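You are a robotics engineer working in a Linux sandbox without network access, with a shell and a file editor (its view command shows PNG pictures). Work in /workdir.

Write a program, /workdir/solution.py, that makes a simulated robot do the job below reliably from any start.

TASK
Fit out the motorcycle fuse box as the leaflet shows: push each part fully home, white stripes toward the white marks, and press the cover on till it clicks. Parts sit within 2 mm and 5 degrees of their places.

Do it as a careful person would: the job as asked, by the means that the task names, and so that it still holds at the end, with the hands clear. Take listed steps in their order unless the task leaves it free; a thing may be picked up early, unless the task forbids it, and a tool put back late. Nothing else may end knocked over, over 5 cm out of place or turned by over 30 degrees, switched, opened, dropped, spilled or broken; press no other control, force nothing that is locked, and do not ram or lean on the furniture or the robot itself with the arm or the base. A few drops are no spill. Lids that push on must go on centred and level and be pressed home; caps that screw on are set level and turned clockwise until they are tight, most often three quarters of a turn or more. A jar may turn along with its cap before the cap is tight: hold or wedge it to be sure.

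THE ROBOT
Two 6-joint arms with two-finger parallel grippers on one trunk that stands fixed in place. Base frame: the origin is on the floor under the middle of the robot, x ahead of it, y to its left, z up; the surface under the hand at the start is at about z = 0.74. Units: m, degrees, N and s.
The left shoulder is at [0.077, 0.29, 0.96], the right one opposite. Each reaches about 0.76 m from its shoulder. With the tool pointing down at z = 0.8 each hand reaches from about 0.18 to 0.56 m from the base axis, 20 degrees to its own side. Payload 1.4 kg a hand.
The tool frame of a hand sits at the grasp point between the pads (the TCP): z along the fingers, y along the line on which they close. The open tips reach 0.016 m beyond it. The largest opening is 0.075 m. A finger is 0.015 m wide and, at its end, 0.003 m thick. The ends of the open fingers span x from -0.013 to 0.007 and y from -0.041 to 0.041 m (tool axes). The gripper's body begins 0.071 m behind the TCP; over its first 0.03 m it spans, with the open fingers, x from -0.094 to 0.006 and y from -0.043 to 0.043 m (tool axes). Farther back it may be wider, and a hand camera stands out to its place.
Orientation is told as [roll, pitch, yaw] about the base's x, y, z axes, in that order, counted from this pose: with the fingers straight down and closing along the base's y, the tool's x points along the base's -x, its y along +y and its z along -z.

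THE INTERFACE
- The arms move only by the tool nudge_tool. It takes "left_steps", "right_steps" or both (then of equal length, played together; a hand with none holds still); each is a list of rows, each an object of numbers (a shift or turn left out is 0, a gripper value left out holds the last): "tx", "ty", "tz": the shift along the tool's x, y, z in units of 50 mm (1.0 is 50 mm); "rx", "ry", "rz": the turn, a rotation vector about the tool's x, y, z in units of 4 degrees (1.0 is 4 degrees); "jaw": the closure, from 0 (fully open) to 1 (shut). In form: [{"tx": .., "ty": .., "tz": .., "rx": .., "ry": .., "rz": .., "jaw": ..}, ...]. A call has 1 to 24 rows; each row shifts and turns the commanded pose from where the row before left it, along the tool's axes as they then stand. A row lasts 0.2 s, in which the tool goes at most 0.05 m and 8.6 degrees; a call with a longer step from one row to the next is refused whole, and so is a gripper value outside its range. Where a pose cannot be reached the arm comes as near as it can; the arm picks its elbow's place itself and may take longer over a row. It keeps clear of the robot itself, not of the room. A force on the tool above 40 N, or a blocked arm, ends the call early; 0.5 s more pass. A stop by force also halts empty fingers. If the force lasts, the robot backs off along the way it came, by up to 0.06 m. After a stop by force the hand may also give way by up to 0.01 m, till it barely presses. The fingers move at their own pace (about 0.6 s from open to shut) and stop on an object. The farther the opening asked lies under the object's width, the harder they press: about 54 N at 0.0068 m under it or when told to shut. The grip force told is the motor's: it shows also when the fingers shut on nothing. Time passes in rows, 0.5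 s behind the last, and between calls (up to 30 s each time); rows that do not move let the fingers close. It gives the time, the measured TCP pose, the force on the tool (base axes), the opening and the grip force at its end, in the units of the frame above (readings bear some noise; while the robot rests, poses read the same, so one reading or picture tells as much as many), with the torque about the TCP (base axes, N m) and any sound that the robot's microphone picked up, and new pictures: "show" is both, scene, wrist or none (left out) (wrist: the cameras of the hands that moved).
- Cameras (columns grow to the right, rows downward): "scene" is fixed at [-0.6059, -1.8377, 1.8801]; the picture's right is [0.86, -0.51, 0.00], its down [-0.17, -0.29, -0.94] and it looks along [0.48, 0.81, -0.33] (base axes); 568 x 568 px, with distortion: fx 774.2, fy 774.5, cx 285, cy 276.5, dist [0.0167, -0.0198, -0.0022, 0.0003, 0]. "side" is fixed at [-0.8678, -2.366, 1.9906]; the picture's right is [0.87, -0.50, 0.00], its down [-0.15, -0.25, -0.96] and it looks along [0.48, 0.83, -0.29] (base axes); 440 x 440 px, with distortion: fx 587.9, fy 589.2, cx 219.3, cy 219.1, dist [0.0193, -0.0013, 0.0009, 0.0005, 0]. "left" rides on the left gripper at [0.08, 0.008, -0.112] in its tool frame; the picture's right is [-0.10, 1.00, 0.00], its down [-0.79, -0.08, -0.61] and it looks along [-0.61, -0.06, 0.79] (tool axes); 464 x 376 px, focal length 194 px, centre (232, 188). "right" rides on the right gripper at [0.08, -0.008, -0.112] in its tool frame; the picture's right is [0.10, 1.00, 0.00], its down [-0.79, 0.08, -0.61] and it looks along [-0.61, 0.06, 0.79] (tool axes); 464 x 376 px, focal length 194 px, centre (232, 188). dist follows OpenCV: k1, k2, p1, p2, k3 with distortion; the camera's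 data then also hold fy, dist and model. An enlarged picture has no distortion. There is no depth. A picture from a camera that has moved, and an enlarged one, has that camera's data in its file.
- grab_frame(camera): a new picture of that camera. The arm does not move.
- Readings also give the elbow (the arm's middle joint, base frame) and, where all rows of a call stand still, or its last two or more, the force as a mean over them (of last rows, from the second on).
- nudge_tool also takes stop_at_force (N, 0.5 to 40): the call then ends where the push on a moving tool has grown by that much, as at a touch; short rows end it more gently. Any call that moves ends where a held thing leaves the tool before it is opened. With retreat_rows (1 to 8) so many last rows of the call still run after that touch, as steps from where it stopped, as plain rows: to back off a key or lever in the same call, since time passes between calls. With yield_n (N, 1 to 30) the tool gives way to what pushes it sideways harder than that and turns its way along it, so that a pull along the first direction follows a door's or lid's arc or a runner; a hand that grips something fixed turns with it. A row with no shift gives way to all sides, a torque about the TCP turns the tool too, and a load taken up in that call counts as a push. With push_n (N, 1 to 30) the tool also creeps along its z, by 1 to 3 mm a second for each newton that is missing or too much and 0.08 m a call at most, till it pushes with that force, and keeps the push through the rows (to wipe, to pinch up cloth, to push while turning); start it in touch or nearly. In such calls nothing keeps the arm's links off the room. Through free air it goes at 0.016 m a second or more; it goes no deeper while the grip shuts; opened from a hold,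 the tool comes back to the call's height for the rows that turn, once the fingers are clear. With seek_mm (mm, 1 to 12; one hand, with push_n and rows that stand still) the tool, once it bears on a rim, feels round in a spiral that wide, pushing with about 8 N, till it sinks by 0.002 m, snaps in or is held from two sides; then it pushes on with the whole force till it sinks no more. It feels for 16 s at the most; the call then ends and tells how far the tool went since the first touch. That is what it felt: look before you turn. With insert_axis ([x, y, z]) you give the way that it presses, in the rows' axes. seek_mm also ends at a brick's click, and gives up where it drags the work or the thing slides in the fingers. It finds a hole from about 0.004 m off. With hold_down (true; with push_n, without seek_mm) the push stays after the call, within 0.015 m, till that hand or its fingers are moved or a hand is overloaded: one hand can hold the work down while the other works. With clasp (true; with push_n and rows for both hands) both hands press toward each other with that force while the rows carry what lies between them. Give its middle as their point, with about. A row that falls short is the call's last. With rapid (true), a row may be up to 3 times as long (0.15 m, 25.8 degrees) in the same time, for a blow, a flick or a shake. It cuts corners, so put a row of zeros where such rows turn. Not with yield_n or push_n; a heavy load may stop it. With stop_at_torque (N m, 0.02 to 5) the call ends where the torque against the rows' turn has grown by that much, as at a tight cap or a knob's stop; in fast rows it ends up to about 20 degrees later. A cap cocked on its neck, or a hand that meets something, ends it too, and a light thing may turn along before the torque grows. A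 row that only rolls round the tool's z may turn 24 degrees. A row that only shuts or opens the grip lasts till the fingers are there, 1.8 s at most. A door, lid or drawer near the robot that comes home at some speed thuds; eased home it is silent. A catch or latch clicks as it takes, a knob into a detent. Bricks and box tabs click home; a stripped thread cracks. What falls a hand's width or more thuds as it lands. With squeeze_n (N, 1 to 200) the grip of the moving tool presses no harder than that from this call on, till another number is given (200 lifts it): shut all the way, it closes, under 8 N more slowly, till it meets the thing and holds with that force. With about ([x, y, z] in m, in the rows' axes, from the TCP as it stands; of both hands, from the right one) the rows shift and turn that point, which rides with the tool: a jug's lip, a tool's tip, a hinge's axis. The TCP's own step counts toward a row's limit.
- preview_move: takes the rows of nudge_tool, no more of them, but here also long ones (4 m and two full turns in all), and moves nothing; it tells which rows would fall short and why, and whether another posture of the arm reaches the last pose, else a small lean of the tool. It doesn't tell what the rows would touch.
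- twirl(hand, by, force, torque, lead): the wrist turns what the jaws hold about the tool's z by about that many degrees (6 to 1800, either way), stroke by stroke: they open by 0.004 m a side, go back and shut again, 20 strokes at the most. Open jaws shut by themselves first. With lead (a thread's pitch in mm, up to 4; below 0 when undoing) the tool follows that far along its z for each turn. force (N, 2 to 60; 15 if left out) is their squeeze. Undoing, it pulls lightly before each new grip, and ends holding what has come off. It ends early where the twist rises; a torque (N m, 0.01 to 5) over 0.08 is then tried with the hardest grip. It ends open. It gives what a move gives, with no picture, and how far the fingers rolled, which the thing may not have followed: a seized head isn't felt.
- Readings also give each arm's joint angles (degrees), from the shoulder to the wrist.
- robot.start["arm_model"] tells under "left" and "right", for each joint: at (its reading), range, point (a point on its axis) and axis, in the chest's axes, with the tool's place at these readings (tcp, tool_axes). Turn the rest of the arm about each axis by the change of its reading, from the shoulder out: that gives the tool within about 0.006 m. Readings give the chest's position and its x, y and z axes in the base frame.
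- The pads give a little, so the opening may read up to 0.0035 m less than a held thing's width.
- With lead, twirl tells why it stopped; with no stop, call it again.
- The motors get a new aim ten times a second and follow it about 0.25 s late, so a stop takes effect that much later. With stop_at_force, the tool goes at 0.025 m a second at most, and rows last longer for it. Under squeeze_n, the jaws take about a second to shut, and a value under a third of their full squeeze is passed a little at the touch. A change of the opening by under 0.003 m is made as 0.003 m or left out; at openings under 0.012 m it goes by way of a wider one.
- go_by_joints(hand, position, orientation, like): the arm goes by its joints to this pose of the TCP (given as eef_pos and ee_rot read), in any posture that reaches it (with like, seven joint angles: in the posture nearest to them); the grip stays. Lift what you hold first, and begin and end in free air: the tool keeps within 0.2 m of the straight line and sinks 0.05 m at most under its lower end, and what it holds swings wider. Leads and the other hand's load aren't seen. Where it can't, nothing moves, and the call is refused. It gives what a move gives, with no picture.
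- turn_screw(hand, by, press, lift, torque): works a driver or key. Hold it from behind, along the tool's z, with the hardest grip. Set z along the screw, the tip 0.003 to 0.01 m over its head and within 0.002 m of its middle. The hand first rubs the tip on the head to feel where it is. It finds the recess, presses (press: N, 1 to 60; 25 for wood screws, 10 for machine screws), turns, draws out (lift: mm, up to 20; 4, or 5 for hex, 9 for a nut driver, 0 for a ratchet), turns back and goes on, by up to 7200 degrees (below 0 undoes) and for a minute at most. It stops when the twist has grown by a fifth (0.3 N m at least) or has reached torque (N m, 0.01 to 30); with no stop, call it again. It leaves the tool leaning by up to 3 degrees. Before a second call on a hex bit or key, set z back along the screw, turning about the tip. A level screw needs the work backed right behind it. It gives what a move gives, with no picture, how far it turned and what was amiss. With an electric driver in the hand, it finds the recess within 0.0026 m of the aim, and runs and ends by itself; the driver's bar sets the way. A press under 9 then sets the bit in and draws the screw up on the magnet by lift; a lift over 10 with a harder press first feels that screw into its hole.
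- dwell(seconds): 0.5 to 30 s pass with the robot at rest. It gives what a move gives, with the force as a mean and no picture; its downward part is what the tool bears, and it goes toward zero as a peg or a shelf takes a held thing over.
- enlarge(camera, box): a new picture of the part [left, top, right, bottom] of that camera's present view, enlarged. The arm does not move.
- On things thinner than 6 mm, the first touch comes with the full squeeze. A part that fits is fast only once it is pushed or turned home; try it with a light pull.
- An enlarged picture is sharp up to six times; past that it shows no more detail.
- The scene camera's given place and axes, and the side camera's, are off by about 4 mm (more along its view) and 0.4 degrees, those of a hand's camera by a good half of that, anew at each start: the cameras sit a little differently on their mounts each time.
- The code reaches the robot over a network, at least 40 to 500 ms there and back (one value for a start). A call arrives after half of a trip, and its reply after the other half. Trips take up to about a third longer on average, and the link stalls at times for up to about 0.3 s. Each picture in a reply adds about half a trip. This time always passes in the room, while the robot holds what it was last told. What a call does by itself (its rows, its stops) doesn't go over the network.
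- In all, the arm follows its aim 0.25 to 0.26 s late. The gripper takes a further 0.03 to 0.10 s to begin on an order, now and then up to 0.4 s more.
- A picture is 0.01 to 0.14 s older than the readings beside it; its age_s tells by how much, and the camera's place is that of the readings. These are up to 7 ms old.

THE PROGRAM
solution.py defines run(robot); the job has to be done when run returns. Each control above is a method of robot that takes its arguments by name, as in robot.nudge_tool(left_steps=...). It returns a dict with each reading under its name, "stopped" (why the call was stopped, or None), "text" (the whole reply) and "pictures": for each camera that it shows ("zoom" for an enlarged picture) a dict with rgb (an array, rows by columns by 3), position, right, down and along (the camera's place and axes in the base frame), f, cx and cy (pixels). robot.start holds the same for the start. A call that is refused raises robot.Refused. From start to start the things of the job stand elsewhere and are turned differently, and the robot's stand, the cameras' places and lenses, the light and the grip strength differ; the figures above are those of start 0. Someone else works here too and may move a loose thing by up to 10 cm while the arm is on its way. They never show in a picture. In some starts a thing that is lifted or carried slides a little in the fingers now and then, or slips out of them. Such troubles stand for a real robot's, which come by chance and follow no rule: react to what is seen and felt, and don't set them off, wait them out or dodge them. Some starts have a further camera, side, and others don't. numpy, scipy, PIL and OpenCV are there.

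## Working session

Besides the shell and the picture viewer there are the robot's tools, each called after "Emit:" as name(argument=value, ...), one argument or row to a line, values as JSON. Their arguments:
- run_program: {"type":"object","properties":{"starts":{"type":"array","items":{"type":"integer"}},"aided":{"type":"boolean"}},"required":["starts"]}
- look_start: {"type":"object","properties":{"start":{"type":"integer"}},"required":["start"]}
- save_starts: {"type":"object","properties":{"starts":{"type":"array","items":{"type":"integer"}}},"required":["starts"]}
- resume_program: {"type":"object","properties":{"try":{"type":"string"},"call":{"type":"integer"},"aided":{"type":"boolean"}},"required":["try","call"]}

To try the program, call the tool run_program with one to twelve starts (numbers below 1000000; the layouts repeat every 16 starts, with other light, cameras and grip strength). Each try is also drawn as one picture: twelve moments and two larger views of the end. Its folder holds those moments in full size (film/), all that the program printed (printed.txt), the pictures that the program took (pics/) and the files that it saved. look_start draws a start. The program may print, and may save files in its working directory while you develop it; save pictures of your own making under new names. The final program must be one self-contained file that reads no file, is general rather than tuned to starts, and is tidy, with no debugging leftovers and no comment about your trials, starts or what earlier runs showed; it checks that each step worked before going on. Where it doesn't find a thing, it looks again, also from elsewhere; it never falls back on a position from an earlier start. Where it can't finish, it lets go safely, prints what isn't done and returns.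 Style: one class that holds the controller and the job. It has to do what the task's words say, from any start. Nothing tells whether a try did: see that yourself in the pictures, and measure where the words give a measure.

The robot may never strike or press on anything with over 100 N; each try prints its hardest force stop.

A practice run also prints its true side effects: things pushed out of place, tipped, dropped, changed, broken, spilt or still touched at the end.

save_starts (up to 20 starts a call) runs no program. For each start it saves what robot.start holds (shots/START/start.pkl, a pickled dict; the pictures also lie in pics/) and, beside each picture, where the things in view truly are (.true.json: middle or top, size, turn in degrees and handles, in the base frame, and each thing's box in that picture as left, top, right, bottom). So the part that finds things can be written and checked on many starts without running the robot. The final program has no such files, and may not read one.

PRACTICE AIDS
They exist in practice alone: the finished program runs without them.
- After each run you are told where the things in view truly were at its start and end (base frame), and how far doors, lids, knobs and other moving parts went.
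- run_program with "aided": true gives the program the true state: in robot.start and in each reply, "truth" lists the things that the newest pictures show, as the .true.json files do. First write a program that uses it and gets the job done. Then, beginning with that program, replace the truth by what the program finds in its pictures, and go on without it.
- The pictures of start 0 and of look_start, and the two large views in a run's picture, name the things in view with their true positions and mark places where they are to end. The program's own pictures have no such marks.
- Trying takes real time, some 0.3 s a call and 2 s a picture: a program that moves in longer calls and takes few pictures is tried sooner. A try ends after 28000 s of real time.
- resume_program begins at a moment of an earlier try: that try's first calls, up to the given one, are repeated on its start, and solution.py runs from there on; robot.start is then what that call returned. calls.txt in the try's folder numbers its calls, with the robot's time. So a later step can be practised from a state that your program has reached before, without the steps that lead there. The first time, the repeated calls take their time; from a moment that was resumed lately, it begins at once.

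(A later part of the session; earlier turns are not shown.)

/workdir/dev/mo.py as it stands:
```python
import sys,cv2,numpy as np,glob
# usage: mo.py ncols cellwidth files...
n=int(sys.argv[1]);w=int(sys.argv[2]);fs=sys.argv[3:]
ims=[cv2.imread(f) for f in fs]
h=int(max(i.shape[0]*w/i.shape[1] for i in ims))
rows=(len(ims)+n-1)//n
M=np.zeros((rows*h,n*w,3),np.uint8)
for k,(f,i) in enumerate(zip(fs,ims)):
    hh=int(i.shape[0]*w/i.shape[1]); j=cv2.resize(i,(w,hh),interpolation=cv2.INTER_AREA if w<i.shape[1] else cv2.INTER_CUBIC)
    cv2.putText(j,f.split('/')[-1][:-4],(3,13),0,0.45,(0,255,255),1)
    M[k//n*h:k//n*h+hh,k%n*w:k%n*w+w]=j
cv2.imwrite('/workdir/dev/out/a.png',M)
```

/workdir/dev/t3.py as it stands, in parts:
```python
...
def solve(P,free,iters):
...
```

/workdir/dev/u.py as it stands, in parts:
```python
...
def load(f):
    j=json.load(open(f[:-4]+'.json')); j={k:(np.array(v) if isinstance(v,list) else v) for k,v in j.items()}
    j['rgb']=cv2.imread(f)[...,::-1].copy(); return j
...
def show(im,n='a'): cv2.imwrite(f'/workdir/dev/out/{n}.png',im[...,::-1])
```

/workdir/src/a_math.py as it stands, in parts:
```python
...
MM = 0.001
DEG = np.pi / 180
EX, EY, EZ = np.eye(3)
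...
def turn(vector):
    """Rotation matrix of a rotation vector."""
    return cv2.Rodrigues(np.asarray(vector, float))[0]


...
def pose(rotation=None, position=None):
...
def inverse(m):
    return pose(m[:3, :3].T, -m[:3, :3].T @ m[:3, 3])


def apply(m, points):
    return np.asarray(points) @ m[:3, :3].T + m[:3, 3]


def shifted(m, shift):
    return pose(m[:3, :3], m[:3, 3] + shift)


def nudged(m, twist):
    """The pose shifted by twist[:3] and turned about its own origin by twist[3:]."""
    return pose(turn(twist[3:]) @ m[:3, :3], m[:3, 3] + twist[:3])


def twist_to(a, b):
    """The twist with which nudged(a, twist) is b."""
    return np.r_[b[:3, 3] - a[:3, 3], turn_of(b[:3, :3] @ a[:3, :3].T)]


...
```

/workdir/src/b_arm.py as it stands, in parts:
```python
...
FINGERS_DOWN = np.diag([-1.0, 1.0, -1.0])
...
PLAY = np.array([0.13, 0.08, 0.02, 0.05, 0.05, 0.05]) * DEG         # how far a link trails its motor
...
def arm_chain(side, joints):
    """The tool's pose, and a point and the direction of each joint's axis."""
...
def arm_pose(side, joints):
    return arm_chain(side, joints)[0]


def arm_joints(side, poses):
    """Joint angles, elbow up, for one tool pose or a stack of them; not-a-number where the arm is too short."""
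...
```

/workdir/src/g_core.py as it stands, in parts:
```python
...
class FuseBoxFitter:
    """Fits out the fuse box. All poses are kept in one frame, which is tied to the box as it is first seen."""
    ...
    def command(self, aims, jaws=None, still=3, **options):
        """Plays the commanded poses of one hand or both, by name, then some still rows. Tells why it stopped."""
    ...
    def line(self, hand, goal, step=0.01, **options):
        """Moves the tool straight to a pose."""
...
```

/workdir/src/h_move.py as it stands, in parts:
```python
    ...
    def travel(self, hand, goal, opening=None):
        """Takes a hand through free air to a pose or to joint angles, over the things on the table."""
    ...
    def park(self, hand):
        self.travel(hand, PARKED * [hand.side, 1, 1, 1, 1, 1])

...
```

Emit:
run_program(
  starts=[0,6],
)

```text
start 0: the program ran to its end; ended at 361 s after 181 calls; force stops 0; side effects: none; picture: runs/012_start0/film.png
truly, at the start (base frame, m): red blade fuse middle [0.584, 0.049, 0.742], turned 146.0 degrees; green blade fuse middle [0.474, 0.023, 0.742], turned 66.0 degrees; blue blade fuse middle [0.535, 0.074, 0.742], turned -63.0 degrees; orange blade fuse middle [0.366, 0.062, 0.742], turned 164.0 degrees; yellow blade fuse middle [0.647, 0.092, 0.742], turned 160.0 degrees; purple blade fuse middle [0.664, -0.16, 0.742], turned -157.0 degrees; black relay middle [0.346, -0.029, 0.754], turned 33.0 degrees; black relay middle [0.414, -0.271, 0.754], turned -54.0 degrees; black relay middle [0.406, -0.381, 0.754], turned 33.0 degrees; flasher can middle [0.519, 0.324, 0.755], turned -34.0 degrees; ignition module middle [0.421, -0.491, 0.752], turned -148.0 degrees; brown diode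 middle [0.414, 0.222, 0.746], turned 95.0 degrees; clear fuse cover middle [0.35, -0.137, 0.752], turned -13.0 degrees; fuse holder middle [0.535, 0.16, 0.748], turned -90.0 degrees
truly, at the end (base frame, m): red blade fuse middle [0.584, 0.049, 0.742], turned 146.0 degrees; green blade fuse middle [0.474, 0.023, 0.742], turned 66.0 degrees; blue blade fuse middle [0.535, 0.074, 0.742], turned -63.0 degrees; orange blade fuse middle [0.366, 0.062, 0.742], turned 164.0 degrees; yellow blade fuse middle [0.647, 0.092, 0.742], turned 160.0 degrees; purple blade fuse middle [0.664, -0.16, 0.742], turned -157.0 degrees; black relay middle [0.346, -0.029, 0.754], turned 33.0 degrees; black relay middle [0.414, -0.271, 0.754], turned -54.0 degrees; black relay middle [0.406, -0.381, 0.754], turned 33.0 degrees; flasher can middle [0.519, 0.324, 0.755], turned -34.0 degrees; ignition module middle [0.421, -0.491, 0.752], turned -148.0 degrees; brown diode middle [0.414, 0.222, 0.746], turned 95.0 degrees; clear fuse cover middle [0.35, -0.137, 0.752], turned -13.0 degrees; fuse holder middle [0.535, 0.16, 0.748], turned -90.0 degrees; leaflet middle [0.824, 0.012, 0.873], turned -84.0 degrees; relay holder middle [0.545, -0.4, 0.748], turned -90.0 degrees
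True True [-33.26  19.24  44.68 -43.72 -18.94   2.78] [ 42.89  23.73  54.24 -59.14   3.34 -89.47]
0.04 20.6 None None [-2.  -0.1 -1.3  0.1  0.2 -0.5] [-1.2 -0.6  1.9  0.4 -0.1  0.3] [-1.3  1.4  1.5] [-2.5 -1.2  1.7]
0.03 6.7 None None [-0.6 -0.6 -0.9  0.1  0.1 -0.1] [-0.2 -1.7 -0.1 -0.2 -0.  -0.1] [-1.3  1.9  0. ] [-2.  -1.   2.2]
clock: 360.5
left_eef_pos: [0.4078, 0.0206, 0.9034]
left_ee_rot: [-11.7, -70.6, -40.9]
left_contact_force: [-1.3, 1.9, 0.0]
left_mean force: [-0.93, 0.87, 0.6]
left_torque: [-0.02, 0.04, -0.06]
left_grip_width: 0.0304
left_finger_force: 0.1
left_joint angles: [31.6, 12.9, 0.0, 140.6, -43.1, 69.5, -3.3]
left_elbow: [0.1269, 0.259, 1.2171]
right_eef_pos: [0.4055, -0.0279, 0.9047]
right_ee_rot: [-71.3, -1.8, 135.9]
right_contact_force: [-2.0, -1.0, 2.2]
right_mean force: [-1.0, -0.39, 1.24]
right_torque: [-0.07, 0.04, -0.02]
right_grip_width: 0.0304
right_finger_force: 0.0
right_joint angles: [42.5, 17.9, 0.0, 150.6, -59.8, 86.1, -89.4]
right_elbow: [0.1351, -0.2319, 1.2109]
right joints allow a turn about the tool's z of: [210.0, -20.0]
chest position: [-0.0001, 0.0001, 0.9602]
chest axes: [[1.0, 0.0, 0.0], [0.0, 1.0, 0.0], [0.0, 0.0, 1.0]]

start 6: the program ran to its end; ended at 394 s after 185 calls; force stops 0; side effects: none; picture: runs/012_start6/film.png
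truly, at the start (base frame, m): red blade fuse middle [0.368, 0.273, 0.742], turned 74.0 degrees; green blade fuse middle [0.418, 0.151, 0.742], turned -67.0 degrees; blue blade fuse middle [0.417, 0.037, 0.742], turned 89.0 degrees; orange blade fuse middle [0.656, 0.168, 0.742], turned 66.0 degrees; yellow blade fuse middle [0.487, 0.314, 0.742], turned 163.0 degrees; purple blade fuse middle [0.641, 0.1, 0.742], turned 51.0 degrees; black relay middle [0.372, -0.279, 0.754], turned -149.0 degrees; black relay middle [0.727, -0.274, 0.754], turned -38.0 degrees; black relay middle [0.493, -0.234, 0.754], turned -65.0 degrees; flasher can middle [0.695, 0.07, 0.755], turned 86.0 degrees; ignition module middle [0.541, -0.215, 0.754], turned 112.0 degrees; brown diode middle [0.527, 0.098, 0.746], turned -169.0 degrees; clear fuse cover middle [0.322, -0.076, 0.752], turned 43.0 degrees; fuse holder middle [0.535, 0.21, 0.748], turned -90.0 degrees; relay holder middle [0.545, -0.35, 0.748], turned -90.0 degrees
truly, at the end (base frame, m): red blade fuse middle [0.368, 0.273, 0.742], turned 74.0 degrees; green blade fuse middle [0.418, 0.151, 0.742], turned -67.0 degrees; blue blade fuse middle [0.417, 0.037, 0.742], turned 89.0 degrees; orange blade fuse middle [0.656, 0.168, 0.742], turned 66.0 degrees; yellow blade fuse middle [0.487, 0.314, 0.742], turned 163.0 degrees; purple blade fuse middle [0.641, 0.1, 0.742], turned 51.0 degrees; black relay middle [0.372, -0.279, 0.754], turned -149.0 degrees; black relay middle [0.727, -0.274, 0.754], turned -38.0 degrees; black relay middle [0.493, -0.234, 0.754], turned -65.0 degrees; flasher can middle [0.695, 0.07, 0.755], turned 86.0 degrees; ignition module middle [0.541, -0.215, 0.754], turned 112.0 degrees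; brown diode middle [0.527, 0.098, 0.746], turned -169.0 degrees; clear fuse cover middle [0.322, -0.076, 0.752], turned 43.0 degrees; fuse holder middle [0.535, 0.21, 0.748], turned -90.0 degrees; relay holder middle [0.545, -0.35, 0.748], turned -90.0 degrees; leaflet middle [0.833, 0.086, 0.873], turned -89.0 degrees
True True [-35.31  18.65  44.99 -44.76 -13.23   4.85] [ 38.96  25.22  51.62 -55.65  12.38 -92.81]
0.04 20.7 None None [ 2.1  3.2  0.7 -0.1 -0.3  0.3] [ 0.7  0.8  2.2 -0.1 -0.2  0.3] [-1.   0.   1.1] [-1.3  0.2  1. ]
0.03 6.8 None None [-2.1  1.3 -0.2  0.2  0.2  0. ] [ 0.6 -0.  -0.  -0.  -0.2  0. ] [-0.1 -0.7  0.4] [-0.7 -1.9  0.7]
clock: 393.0
left_eef_pos: [0.4131, 0.0173, 0.9079]
left_ee_rot: [1.3, -71.9, -50.5]
left_contact_force: [-0.1, -0.7, 0.4]
left_mean force: [-0.32, -0.02, 0.21]
left_torque: [-0.02, 0.0, -0.03]
left_grip_width: 0.0301
left_finger_force: 0.1
left_joint angles: [33.9, 12.7, 0.0, 140.8, -44.8, 75.6, -5.2]
left_elbow: [0.1249, 0.2559, 1.2181]
right_eef_pos: [0.416, -0.0274, 0.8955]
right_ee_rot: [-69.1, -2.0, 141.6]
right_contact_force: [-0.7, -1.9, 0.7]
right_mean force: [-0.81, -1.2, 0.95]
right_torque: [0.01, 0.01, 0.02]
right_grip_width: 0.0304
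right_finger_force: 0.0
right_joint angles: [38.0, 19.2, 0.0, 148.2, -55.8, 76.6, -93.1]
right_elbow: [0.144, -0.2342, 1.209]
right joints allow a turn about the tool's z of: [210.0, -20.0]
chest position: [0.0, -0.0, 0.9601]
chest axes: [[1.0, 0.0, 0.0], [0.0, 1.0, 0.0], [0.0, 0.0, 1.0]]
```

```bash
cd /workdir && python3 dev/mo.py 2 600 runs/012_start0/d003* runs/012_start0/d004* runs/012_start6/d003* runs/012_start6/d004*
cat > dev/t17.py <<'EOF'
from mock import *
from scipy.optimize import least_squares
for run in ('012_start0','012_start6'):
    log=pickle.load(open(f'runs/{run}/log.pkl','rb'))
    for side in (1,-1):
        S=[s for s in log['sight'] if s['side']==side][1:]; B0=S[-1]['cam']@S[-1]['boxcam']
        def grav(q):
            tool,pts,ax=arm_chain(side,q); ms=[(pts[1]+pts[2])/2,(pts[2]+pts[3])/2,pts[4],apply(tool,(-.03,0,-.12))]; w=[1.5,1.0,0.4,1.0]
            return np.array([sum(np.cross(m-pts[j],-9.8*wt*EZ)@ax[j] for k,(m,wt) in enumerate(zip(ms,w)) if [1,2,3,5][k]>=j) for j in range(6)])
        G=[grav(s['links']) for s in S]
        def res(x,use,raw=False):
            out=[]
            for s,g in zip(S,G):
                q=s['links']+x[6:12]
                if 'g' in use: q=q+x[18:24]*g
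                if 'p' in use: q=q+x[24:30]*(s['links']-s['motors'])/PLAY
                T_=arm_pose(side,q)
                if 'w' in use: T_=T_@pose(turn(x[15:18]),x[12:15])
                true=nudged(B0,x[:6])@inverse(s['boxcam'])@inverse(s['eye'])
                m=twist_to(T_,true); out.append(m/np.r_[[MM]*3,[DEG]*3] if raw else m/np.r_[[0.5*MM]*3,[0.15*DEG]*3])
            if raw: return np.array(out)
            return np.r_[np.concatenate(out),x/np.r_[[.05]*3,[.3*DEG]*2,.1,[3*DEG]*6,[3*MM]*3,[.4*DEG]*3,[.5*DEG]*6,[.2*DEG]*6]]
        for use in ('','w','wg','wgp'):
            x=least_squares(res,np.zeros(30),args=(use,)).x; r=res(x,use,True)
            print(run,side,use,len(S),np.sqrt((r**2).mean(0)).round(2),(x[12:15]/MM).round(1),(x[15:18]/DEG).round(2),(x[18:24]/DEG).round(2),(x[24:]/DEG).round(2))
    Q=np.array(log['servo'])/DEG; cmd,m1,m2=Q[:,0],Q[:,1],Q[:,2]
    dm=np.diff(m2,axis=0); lead=(cmd-m2)[1:]
    print('creep',np.abs(m2-m1)[::5].max(0).round(3))
    for j in range(6):
        p=lead[dm[:,j]>0.03,j]; n=lead[dm[:,j]<-0.03,j]; z=lead[np.abs(dm[:,j])<=0.03,j]
        print(j,'+ %.2f %.2f  - %.2f %.2f  still %.2f..%.2f'%(p.mean(),p.std(),n.mean(),n.std(),z.min(),z.max()),len(p),len(n),len(z))
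EOF
OMP_NUM_THREADS=1 PYTHONPATH=dev python3 dev/t17.py
```

```text
Traceback (most recent call last):
  File "/workdir/dev/t17.py", line 1, in <module>
    from mock import *
  File "/workdir/dev/mock.py", line 1, in <module>
    from u import *
  File "/workdir/dev/u.py", line 1, in <module>
    import json,cv2,numpy as np,pickle,glob,sys
ModuleNotFoundError: No module named 'cv2'
```

View /workdir/dev/out/a.png

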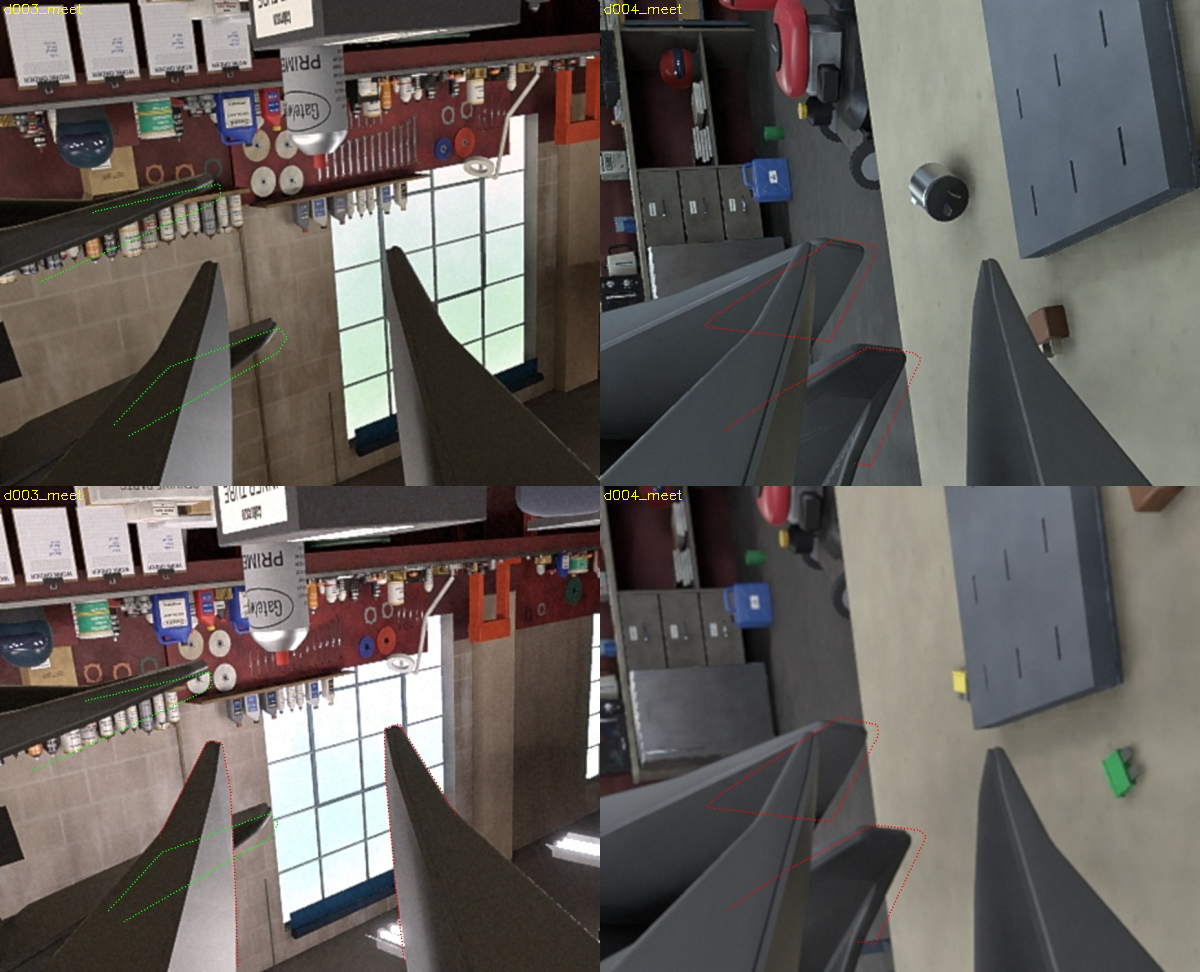

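```bash
cd /workdir && OMP_NUM_THREADS=1 python3 dev/t17.py
```

```text
012_start0 1  20 [1.19 1.06 1.1  0.11 0.09 0.22] [0. 0. 0.] [0. 0. 0.] [0. 0. 0. 0. 0. 0.] [0. 0. 0. 0. 0. 0.]
012_start0 1 w 20 [0.49 0.75 0.65 0.07 0.08 0.2 ] [-1.7  0.  -1.1] [0.02 0.12 0.05] [0. 0. 0. 0. 0. 0.] [0. 0. 0. 0. 0. 0.]
012_start0 1 wg 20 [0.54 0.71 0.63 0.07 0.09 0.15] [-1.6  0.  -0.9] [0.03 0.17 0.05] [-0.    0.02  0.    0.05  0.77  0.57] [0. 0. 0. 0. 0. 0.]
012_start0 1 wgp 20 [0.52 0.61 0.55 0.08 0.09 0.14] [-1.6 -0.1 -1. ] [0.03 0.13 0.06] [-0.    0.01  0.1   0.09  0.65  0.23] [ 0.02 -0.02  0.07 -0.01  0.1   0.07]
012_start0 -1  19 [0.63 1.08 0.54 0.1  0.11 0.13] [0. 0. 0.] [0. 0. 0.] [0. 0. 0. 0. 0. 0.] [0. 0. 0. 0. 0. 0.]
012_start0 -1 w 19 [0.41 0.64 0.34 0.08 0.07 0.13] [-0.8 -0.4 -2. ] [ 0.07 -0.   -0.02] [0. 0. 0. 0. 0. 0.] [0. 0. 0. 0. 0. 0.]
012_start0 -1 wg 19 [0.33 0.65 0.28 0.08 0.05 0.12] [-0.9 -0.5 -2.3] [ 0.06 -0.03 -0.02] [ 0.    0.05  0.02  0.28 -0.07 -0.15] [0. 0. 0. 0. 0. 0.]
012_start0 -1 wgp 19 [0.34 0.61 0.26 0.08 0.05 0.12] [-0.8 -0.5 -2.2] [ 0.06 -0.02 -0.02] [ 0.    0.05 -0.01  0.25 -0.1  -0.09] [-0.02 -0.01  0.   -0.01  0.02 -0.01]
creep [0.055 0.037 0.09  0.084 0.128 0.084]
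0 + -0.19 0.06  - -0.17 0.06  still -0.34..-0.04 21 21 17
1 + -0.01 0.15  - -0.27 0.16  still -0.37..0.27 22 22 15
2 + 0.01 0.19  - 0.06 0.21  still -0.05..0.20 26 28 5
3 + 0.22 0.40  - -0.28 0.37  still -0.57..0.56 22 27 10
4 + 0.21 0.25  - 0.02 0.30  still -0.52..0.67 22 27 10
5 + 0.10 0.26  - -0.28 0.26  still -0.70..0.27 24 23 12
012_start6 1  20 [0.64 1.25 0.91 0.19 0.19 0.2 ] [0. 0. 0.] [0. 0. 0.] [0. 0. 0. 0. 0. 0.] [0. 0. 0. 0. 0. 0.]
012_start6 1 w 20 [0.49 0.59 0.64 0.08 0.09 0.16] [-1.3  1.3 -0.1] [ 0.14  0.24 -0.05] [0. 0. 0. 0. 0. 0.] [0. 0. 0. 0. 0. 0.]
012_start6 1 wg 20 [0.47 0.57 0.58 0.09 0.08 0.13] [-1.2  1.2  0.1] [ 0.14  0.28 -0.05] [-0.   -0.03  0.08 -0.14  0.62 -0.02] [0. 0. 0. 0. 0. 0.]
012_start6 1 wgp 20 [0.44 0.57 0.39 0.07 0.07 0.12] [-1.1  0.9  0.1] [ 0.2   0.29 -0.05] [ 0.   -0.03  0.09 -0.02  0.55 -0.05] [ 0.01 -0.06  0.01 -0.05  0.03  0.03]
012_start6 -1  19 [1.06 1.21 0.94 0.12 0.18 0.15] [0. 0. 0.] [0. 0. 0.] [0. 0. 0. 0. 0. 0.] [0. 0. 0. 0. 0. 0.]
012_start6 -1 w 19 [0.46 0.7  0.39 0.07 0.09 0.12] [-1.5 -1.2  0.6] [0.01 0.18 0.01] [0. 0. 0. 0. 0. 0.] [0. 0. 0. 0. 0. 0.]
012_start6 -1 wg 19 [0.45 0.7  0.38 0.07 0.08 0.12] [-1.6 -1.2  0.3] [0.   0.16 0.01] [ 0.    0.03  0.01  0.12 -0.11 -0.06] [0. 0. 0. 0. 0. 0.]
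012_start6 -1 wgp 19 [0.34 0.59 0.32 0.07 0.08 0.1 ] [-1.8 -1.2  0.4] [-0.01  0.16  0.01] [ 0.    0.03  0.04  0.21 -0.21 -0.13] [-0.08 -0.04 -0.01 -0.02  0.02 -0.03]
creep [0.036 0.031 0.076 0.139 0.117 0.091]
0 + -0.05 0.07  - 0.02 0.08  still -0.09..0.17 21 27 11
1 + 0.32 0.14  - 0.09 0.21  still -0.16..0.42 23 23 13
2 + -0.46 0.20  - -0.31 0.24  still -1.05..0.16 28 24 7
3 + 0.35 0.39  - 0.07 0.55  still -0.37..0.79 26 28 5
4 + 0.05 0.39  - -0.45 0.32  still -0.65..0.32 22 26 11
5 + 0.21 0.29  - -0.05 0.29  still -0.32..0.22 23 22 14
```

```bash
cd /workdir && cat > dev/t18.py <<'EOF'
from mock import *
log=pickle.load(open('runs/012_start6/log.pkl','rb'))
Q=np.array(log['servo'])/DEG; Q=Q-Q[:,0].mean(0); im=np.full((900,1200,3),255,np.uint8)
for j in range(6):
    s=60/np.abs(Q[:,0,j]).max()
    for k,col in ((0,(255,0,0)),(2,(0,0,255))):
        P=np.c_[np.arange(60)*20+10,75+150*j-Q[:,k,j]*s].astype(np.int32); cv2.polylines(im,[P],False,col,1,cv2.LINE_AA)
        for p in P: cv2.circle(im,tuple(map(int,p)),2,col,-1)
    cv2.putText(im,'%.2f'%(60/s),(0,15+150*j),0,0.5,(0,0,0))
show(im)
EOF
OMP_NUM_THREADS=1 python3 dev/t18.py
```

```text
(no output)
```

View /workdir/dev/out/a.png

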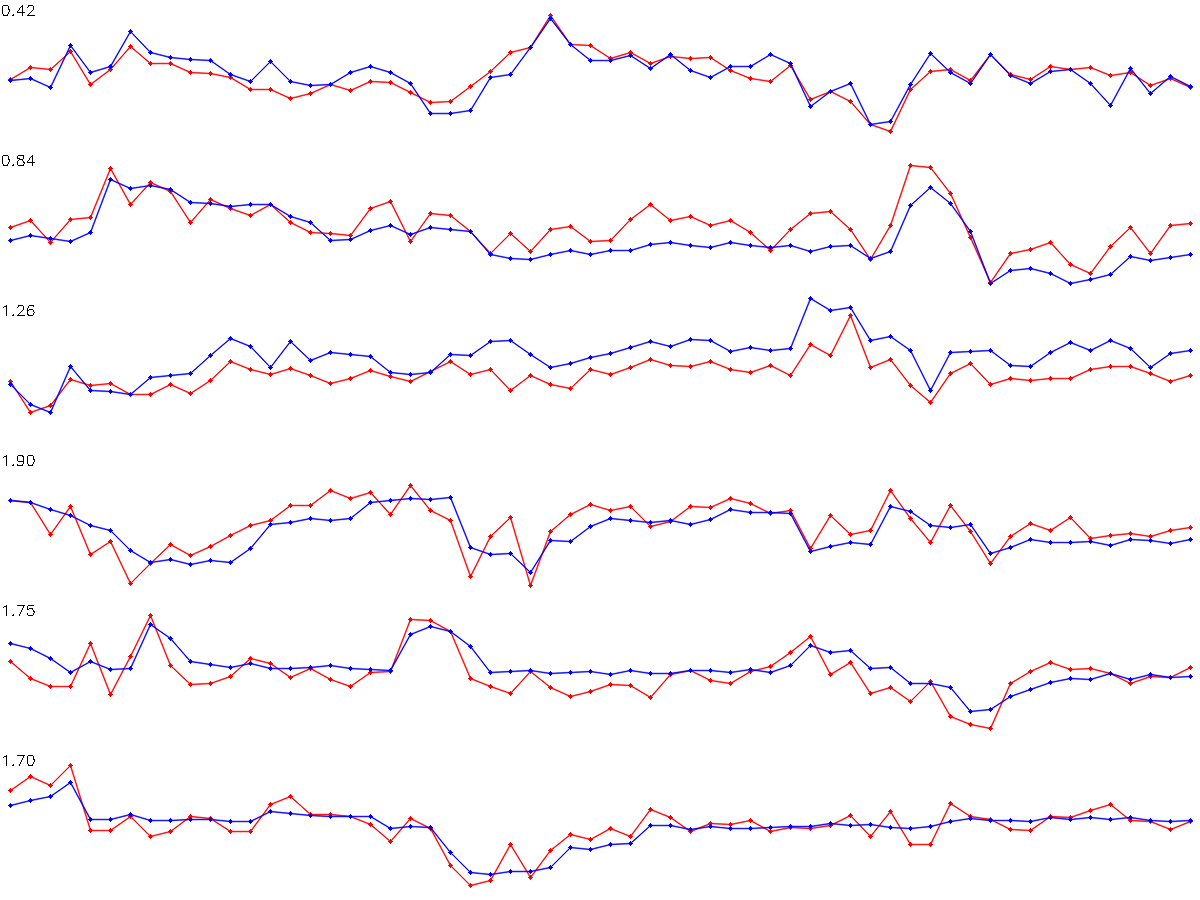

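```bash
cd /workdir && cat > dev/e9.py <<'EOF'
def run(robot):
    c=FuseBoxFitter(robot); h=c.hands[1]; rng=np.random.default_rng(0)
    for k in c.hands: c.park(k)
    for M0 in (pose(turn(-45*DEG*EY)@FINGERS_DOWN,(0.62,-0.05,0.9)),pose(turn(-10*DEG*EY)@FINGERS_DOWN,(0.42,-0.15,0.86))):
        c.travel(h,M0)
        for name in ('cart','cart2rows','joint','jointff'):
            E=[]; c.line(h,M0)
            for k in range(8):
                M=shifted(M0,rng.normal(0,0.0015,3)); e=[]
                for i in range(4):
                    tool,pts,ax=arm_chain(h.side,h.motors); err=M[:3,3]-tool[:3,3]
                    if name=='cart': c.command({h.name:[shifted(h.aim,err)]})
                    elif name=='cart2rows': c.command({h.name:[shifted(h.aim,err*s*0.8) for s in (0.33,0.67,1)]})
                    else:
                        J=np.cross(ax,tool[:3,3]-pts).T[:,:3]; d=np.linalg.solve(J,err)*0.9
                        if name=='jointff': d[1]+=np.clip(d[1],-0.1*DEG,0.1*DEG)
                        q=arm_joints(h.side,h.aim); c.command({h.name:[arm_pose(h.side,q+np.r_[d,0,0,0]*s) for s in (0.5,1)]})
                    e.append((M[:3,3]-arm_pose(h.side,h.motors)[:3,3])*1000)
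                E.append(e)
            print(name,*np.sqrt((np.array(E)**2).mean(0)).round(2))
EOF
./mk dev/dbg.py dev/e9.py
```

```text
(no output)
```

Emit:
run_program(
  starts=[6],
)

```text
start 6: the program ran to its end; ended at 492 s after 268 calls; force stops 0; side effects: none; picture: runs/013_start6/film.png
truly, at the start (base frame, m): red blade fuse middle [0.368, 0.273, 0.742], turned 74.0 degrees; green blade fuse middle [0.418, 0.151, 0.742], turned -67.0 degrees; blue blade fuse middle [0.417, 0.037, 0.742], turned 89.0 degrees; orange blade fuse middle [0.656, 0.168, 0.742], turned 66.0 degrees; yellow blade fuse middle [0.487, 0.314, 0.742], turned 163.0 degrees; purple blade fuse middle [0.641, 0.1, 0.742], turned 51.0 degrees; black relay middle [0.372, -0.279, 0.754], turned -149.0 degrees; black relay middle [0.727, -0.274, 0.754], turned -38.0 degrees; black relay middle [0.493, -0.234, 0.754], turned -65.0 degrees; flasher can middle [0.695, 0.07, 0.755], turned 86.0 degrees; ignition module middle [0.541, -0.215, 0.754], turned 112.0 degrees; brown diode middle [0.527, 0.098, 0.746], turned -169.0 degrees; clear fuse cover middle [0.322, -0.076, 0.752], turned 43.0 degrees; fuse holder middle [0.535, 0.21, 0.748], turned -90.0 degrees; relay holder middle [0.545, -0.35, 0.748], turned -90.0 degrees
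truly, at the end (base frame, m): red blade fuse middle [0.368, 0.273, 0.742], turned 74.0 degrees; green blade fuse middle [0.418, 0.151, 0.742], turned -67.0 degrees; blue blade fuse middle [0.417, 0.037, 0.742], turned 89.0 degrees; orange blade fuse middle [0.656, 0.168, 0.742], turned 66.0 degrees; yellow blade fuse middle [0.487, 0.314, 0.742], turned 163.0 degrees; purple blade fuse middle [0.641, 0.1, 0.742], turned 51.0 degrees; black relay middle [0.372, -0.279, 0.754], turned -149.0 degrees; black relay middle [0.727, -0.274, 0.754], turned -38.0 degrees; black relay middle [0.493, -0.234, 0.754], turned -65.0 degrees; flasher can middle [0.695, 0.07, 0.755], turned 86.0 degrees; ignition module middle [0.541, -0.215, 0.754], turned 112.0 degrees; brown diode middle [0.527, 0.098, 0.746], turned -169.0 degrees; clear fuse cover middle [0.322, -0.076, 0.752], turned 43.0 degrees; relay holder middle [0.545, -0.35, 0.748], turned -90.0 degrees; fuse holder middle [0.535, 0.21, 0.748], turned -90.0 degrees
cart [2.09 1.3  4.11] [2.37 1.18 4.13] [2.08 1.07 4.67] [1.83 1.21 4.19]
cart2rows [1.38 0.94 4.35] [1.49 0.81 2.18] [0.76 0.5  1.13] [0.92 0.43 1.31]
joint [1.79 0.86 2.96] [1.44 0.58 2.14] [1.08 0.42 2.19] [0.65 0.47 1.69]
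jointff [1.63 1.26 3.48] [0.82 0.63 1.44] [0.64 0.73 0.6 ] [0.59 0.73 1.41]
cart [0.91 0.53 1.15] [0.54 0.53 0.79] [0.47 0.36 0.85] [0.67 0.36 0.66]
cart2rows [0.43 0.84 1.04] [0.65 0.53 0.74] [0.63 0.62 0.34] [0.53 0.43 0.36]
joint [0.78 0.58 1.83] [0.78 0.41 0.43] [1.5  0.42 0.85] [1.14 0.58 0.74]
jointff [0.76 0.6  1.01] [0.99 0.68 0.68] [0.91 0.36 0.63] [0.83 0.51 0.29]
```

```bash
cd /workdir && cat > dev/e9.py <<'EOF'
def run(robot):
    c=FuseBoxFitter(robot); h=c.hands[1]; rng=np.random.default_rng(0)
    for k in c.hands: c.park(k)
    M0=pose(turn(-45*DEG*EY)@FINGERS_DOWN,(0.62,-0.05,0.9))
    c.travel(h,M0); log=[]
    for rows,still in ((1,3),(4,3),(1,8)):
        for ax in (2,0):
            out=[]
            for s in (1,1,1,1,-1,-1,-1,-1,3,-3,3,-3,0,0):
                p=arm_pose(h.side,h.motors)[:3,3]; d=np.eye(3)[ax]*s*MM
                c.command({h.name:[shifted(h.aim,d*(k+1)/rows) for k in range(rows)]},still=still)
                m=(arm_pose(h.side,h.motors)[:3,3]-p)/MM; out.append(m); log.append((arm_joints(h.side,h.aim),h.motors))
            out=np.array(out); print(rows,still,'xyz'[ax],'x',out[:,0].round(1),'\n      z',out[:,2].round(1))
    pickle.dump(log,open('log.pkl','wb'))
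EOF
./mk dev/dbg.py dev/e9.py
```

```text
(no output)
```

Emit:
run_program(
  starts=[6],
)

```text
start 6: the program ran to its end; ended at 193 s after 87 calls; force stops 0; side effects: none; picture: runs/014_start6/film.png
truly, at the start (base frame, m): red blade fuse middle [0.368, 0.273, 0.742], turned 74.0 degrees; green blade fuse middle [0.418, 0.151, 0.742], turned -67.0 degrees; blue blade fuse middle [0.417, 0.037, 0.742], turned 89.0 degrees; orange blade fuse middle [0.656, 0.168, 0.742], turned 66.0 degrees; yellow blade fuse middle [0.487, 0.314, 0.742], turned 163.0 degrees; purple blade fuse middle [0.641, 0.1, 0.742], turned 51.0 degrees; black relay middle [0.372, -0.279, 0.754], turned -149.0 degrees; black relay middle [0.727, -0.274, 0.754], turned -38.0 degrees; black relay middle [0.493, -0.234, 0.754], turned -65.0 degrees; flasher can middle [0.695, 0.07, 0.755], turned 86.0 degrees; ignition module middle [0.541, -0.215, 0.754], turned 112.0 degrees; brown diode middle [0.527, 0.098, 0.746], turned -169.0 degrees; clear fuse cover middle [0.322, -0.076, 0.752], turned 43.0 degrees; fuse holder middle [0.535, 0.21, 0.748], turned -90.0 degrees; relay holder middle [0.545, -0.35, 0.748], turned -90.0 degrees
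truly, at the end (base frame, m): red blade fuse middle [0.368, 0.273, 0.742], turned 74.0 degrees; green blade fuse middle [0.418, 0.151, 0.742], turned -67.0 degrees; blue blade fuse middle [0.417, 0.037, 0.742], turned 89.0 degrees; orange blade fuse middle [0.656, 0.168, 0.742], turned 66.0 degrees; yellow blade fuse middle [0.487, 0.314, 0.742], turned 163.0 degrees; purple blade fuse middle [0.641, 0.1, 0.742], turned 51.0 degrees; black relay middle [0.372, -0.279, 0.754], turned -149.0 degrees; black relay middle [0.727, -0.274, 0.754], turned -38.0 degrees; black relay middle [0.493, -0.234, 0.754], turned -65.0 degrees; flasher can middle [0.695, 0.07, 0.755], turned 86.0 degrees; ignition module middle [0.541, -0.215, 0.754], turned 112.0 degrees; brown diode middle [0.527, 0.098, 0.746], turned -169.0 degrees; clear fuse cover middle [0.322, -0.076, 0.752], turned 43.0 degrees; leaflet middle [0.833, 0.086, 0.873], turned -89.0 degrees; fuse holder middle [0.535, 0.21, 0.748], turned -90.0 degrees; relay holder middle [0.545, -0.35, 0.748], turned -90.0 degrees
1 3 z x [ 0.9  0.8  0.1  1.  -0.1  0.2  0.2 -1.8  1.  -1.2  1.6 -1.1 -0.1 -0. ] 
      z [ 1.7  0.6  0.3  2.  -0.2 -1.5 -0.1 -3.   2.  -1.9  2.1 -2.  -0.2 -0.2]
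1 3 x x [ 0.4  2.3  1.4  1.2  0.1 -0.4 -2.1 -2.4  4.7 -5.3  4.2 -3.6 -0.1 -0. ] 
      z [-0.5  1.5  1.3 -0.7  0.   0.1 -2.5 -3.8  6.7 -7.2  5.3 -4.1  0.   0.1]
4 3 z x [ 0.3  0.1  1.4  0.   0.5 -0.3 -0.4  0.   0.3 -1.   2.3 -1.9 -0.1 -0. ] 
      z [ 1.1  0.5  2.4  0.8  0.1 -0.5 -0.8 -0.3  1.  -1.7  3.6 -3.2 -0.1 -0.1]
4 3 x x [ 0.9  1.3  2.1  1.  -0.1 -2.1 -1.3 -2.7  3.9 -3.1  3.6 -5.2  0.  -0.1] 
      z [ 1.4  0.8  1.2  0.6  0.  -2.7 -1.9 -3.9  5.2 -3.7  5.  -6.4  0.1  0.1]
1 8 z x [ 0.   0.7  2.3 -0.2 -0.8 -0.4  0.4 -1.3  1.4 -1.   0.6 -0.1  0.   0.1] 
      z [ 0.4  1.5  4.   0.5 -1.4 -0.1  0.  -1.6  2.5 -1.7  0.8 -0.7  0.  -0. ]
1 8 x x [ 0.6  0.1  2.6  2.6 -2.1 -0.6 -1.1 -3.3  4.4 -5.   4.7 -2.9 -0.1  0. ] 
      z [ 1.2  0.2  1.6  1.2 -3.  -0.7 -2.  -2.2  5.8 -5.8  6.3 -3.5  0.   0. ]
```

```bash
cd /workdir && cat > dev/t18.py <<'EOF'
from mock import *
Q=np.array(pickle.load(open('runs/014_start6/log.pkl','rb')))/DEG; print(Q[0]); Q=Q-Q[:,0].mean(0); im=np.full((800,1200,3),255,np.uint8)
for r,j in enumerate((0,1,2,3)):
    s=90/np.abs(Q[:,:,j]).max()
    for k,col in ((0,(255,0,0)),(1,(0,0,255))):
        P=np.c_[np.arange(len(Q))*14+10,100+200*r-Q[:,k,j]*s].astype(np.int32); cv2.polylines(im,[P],False,col,1,cv2.LINE_AA)
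        for p in P: cv2.circle(im,tuple(map(int,p)),2,col,-1)
    cv2.putText(im,'%.2f'%(90/s),(0,15+200*r),0,0.5,(0,0,0))
show(im)
EOF
OMP_NUM_THREADS=1 python3 dev/t18.py
```

```text
[[ 27.7992  54.4967 -38.4204  32.0395 -19.7452  20.8798]
 [ 27.8479  53.6733 -37.3298  31.754  -19.084   20.4158]]
```

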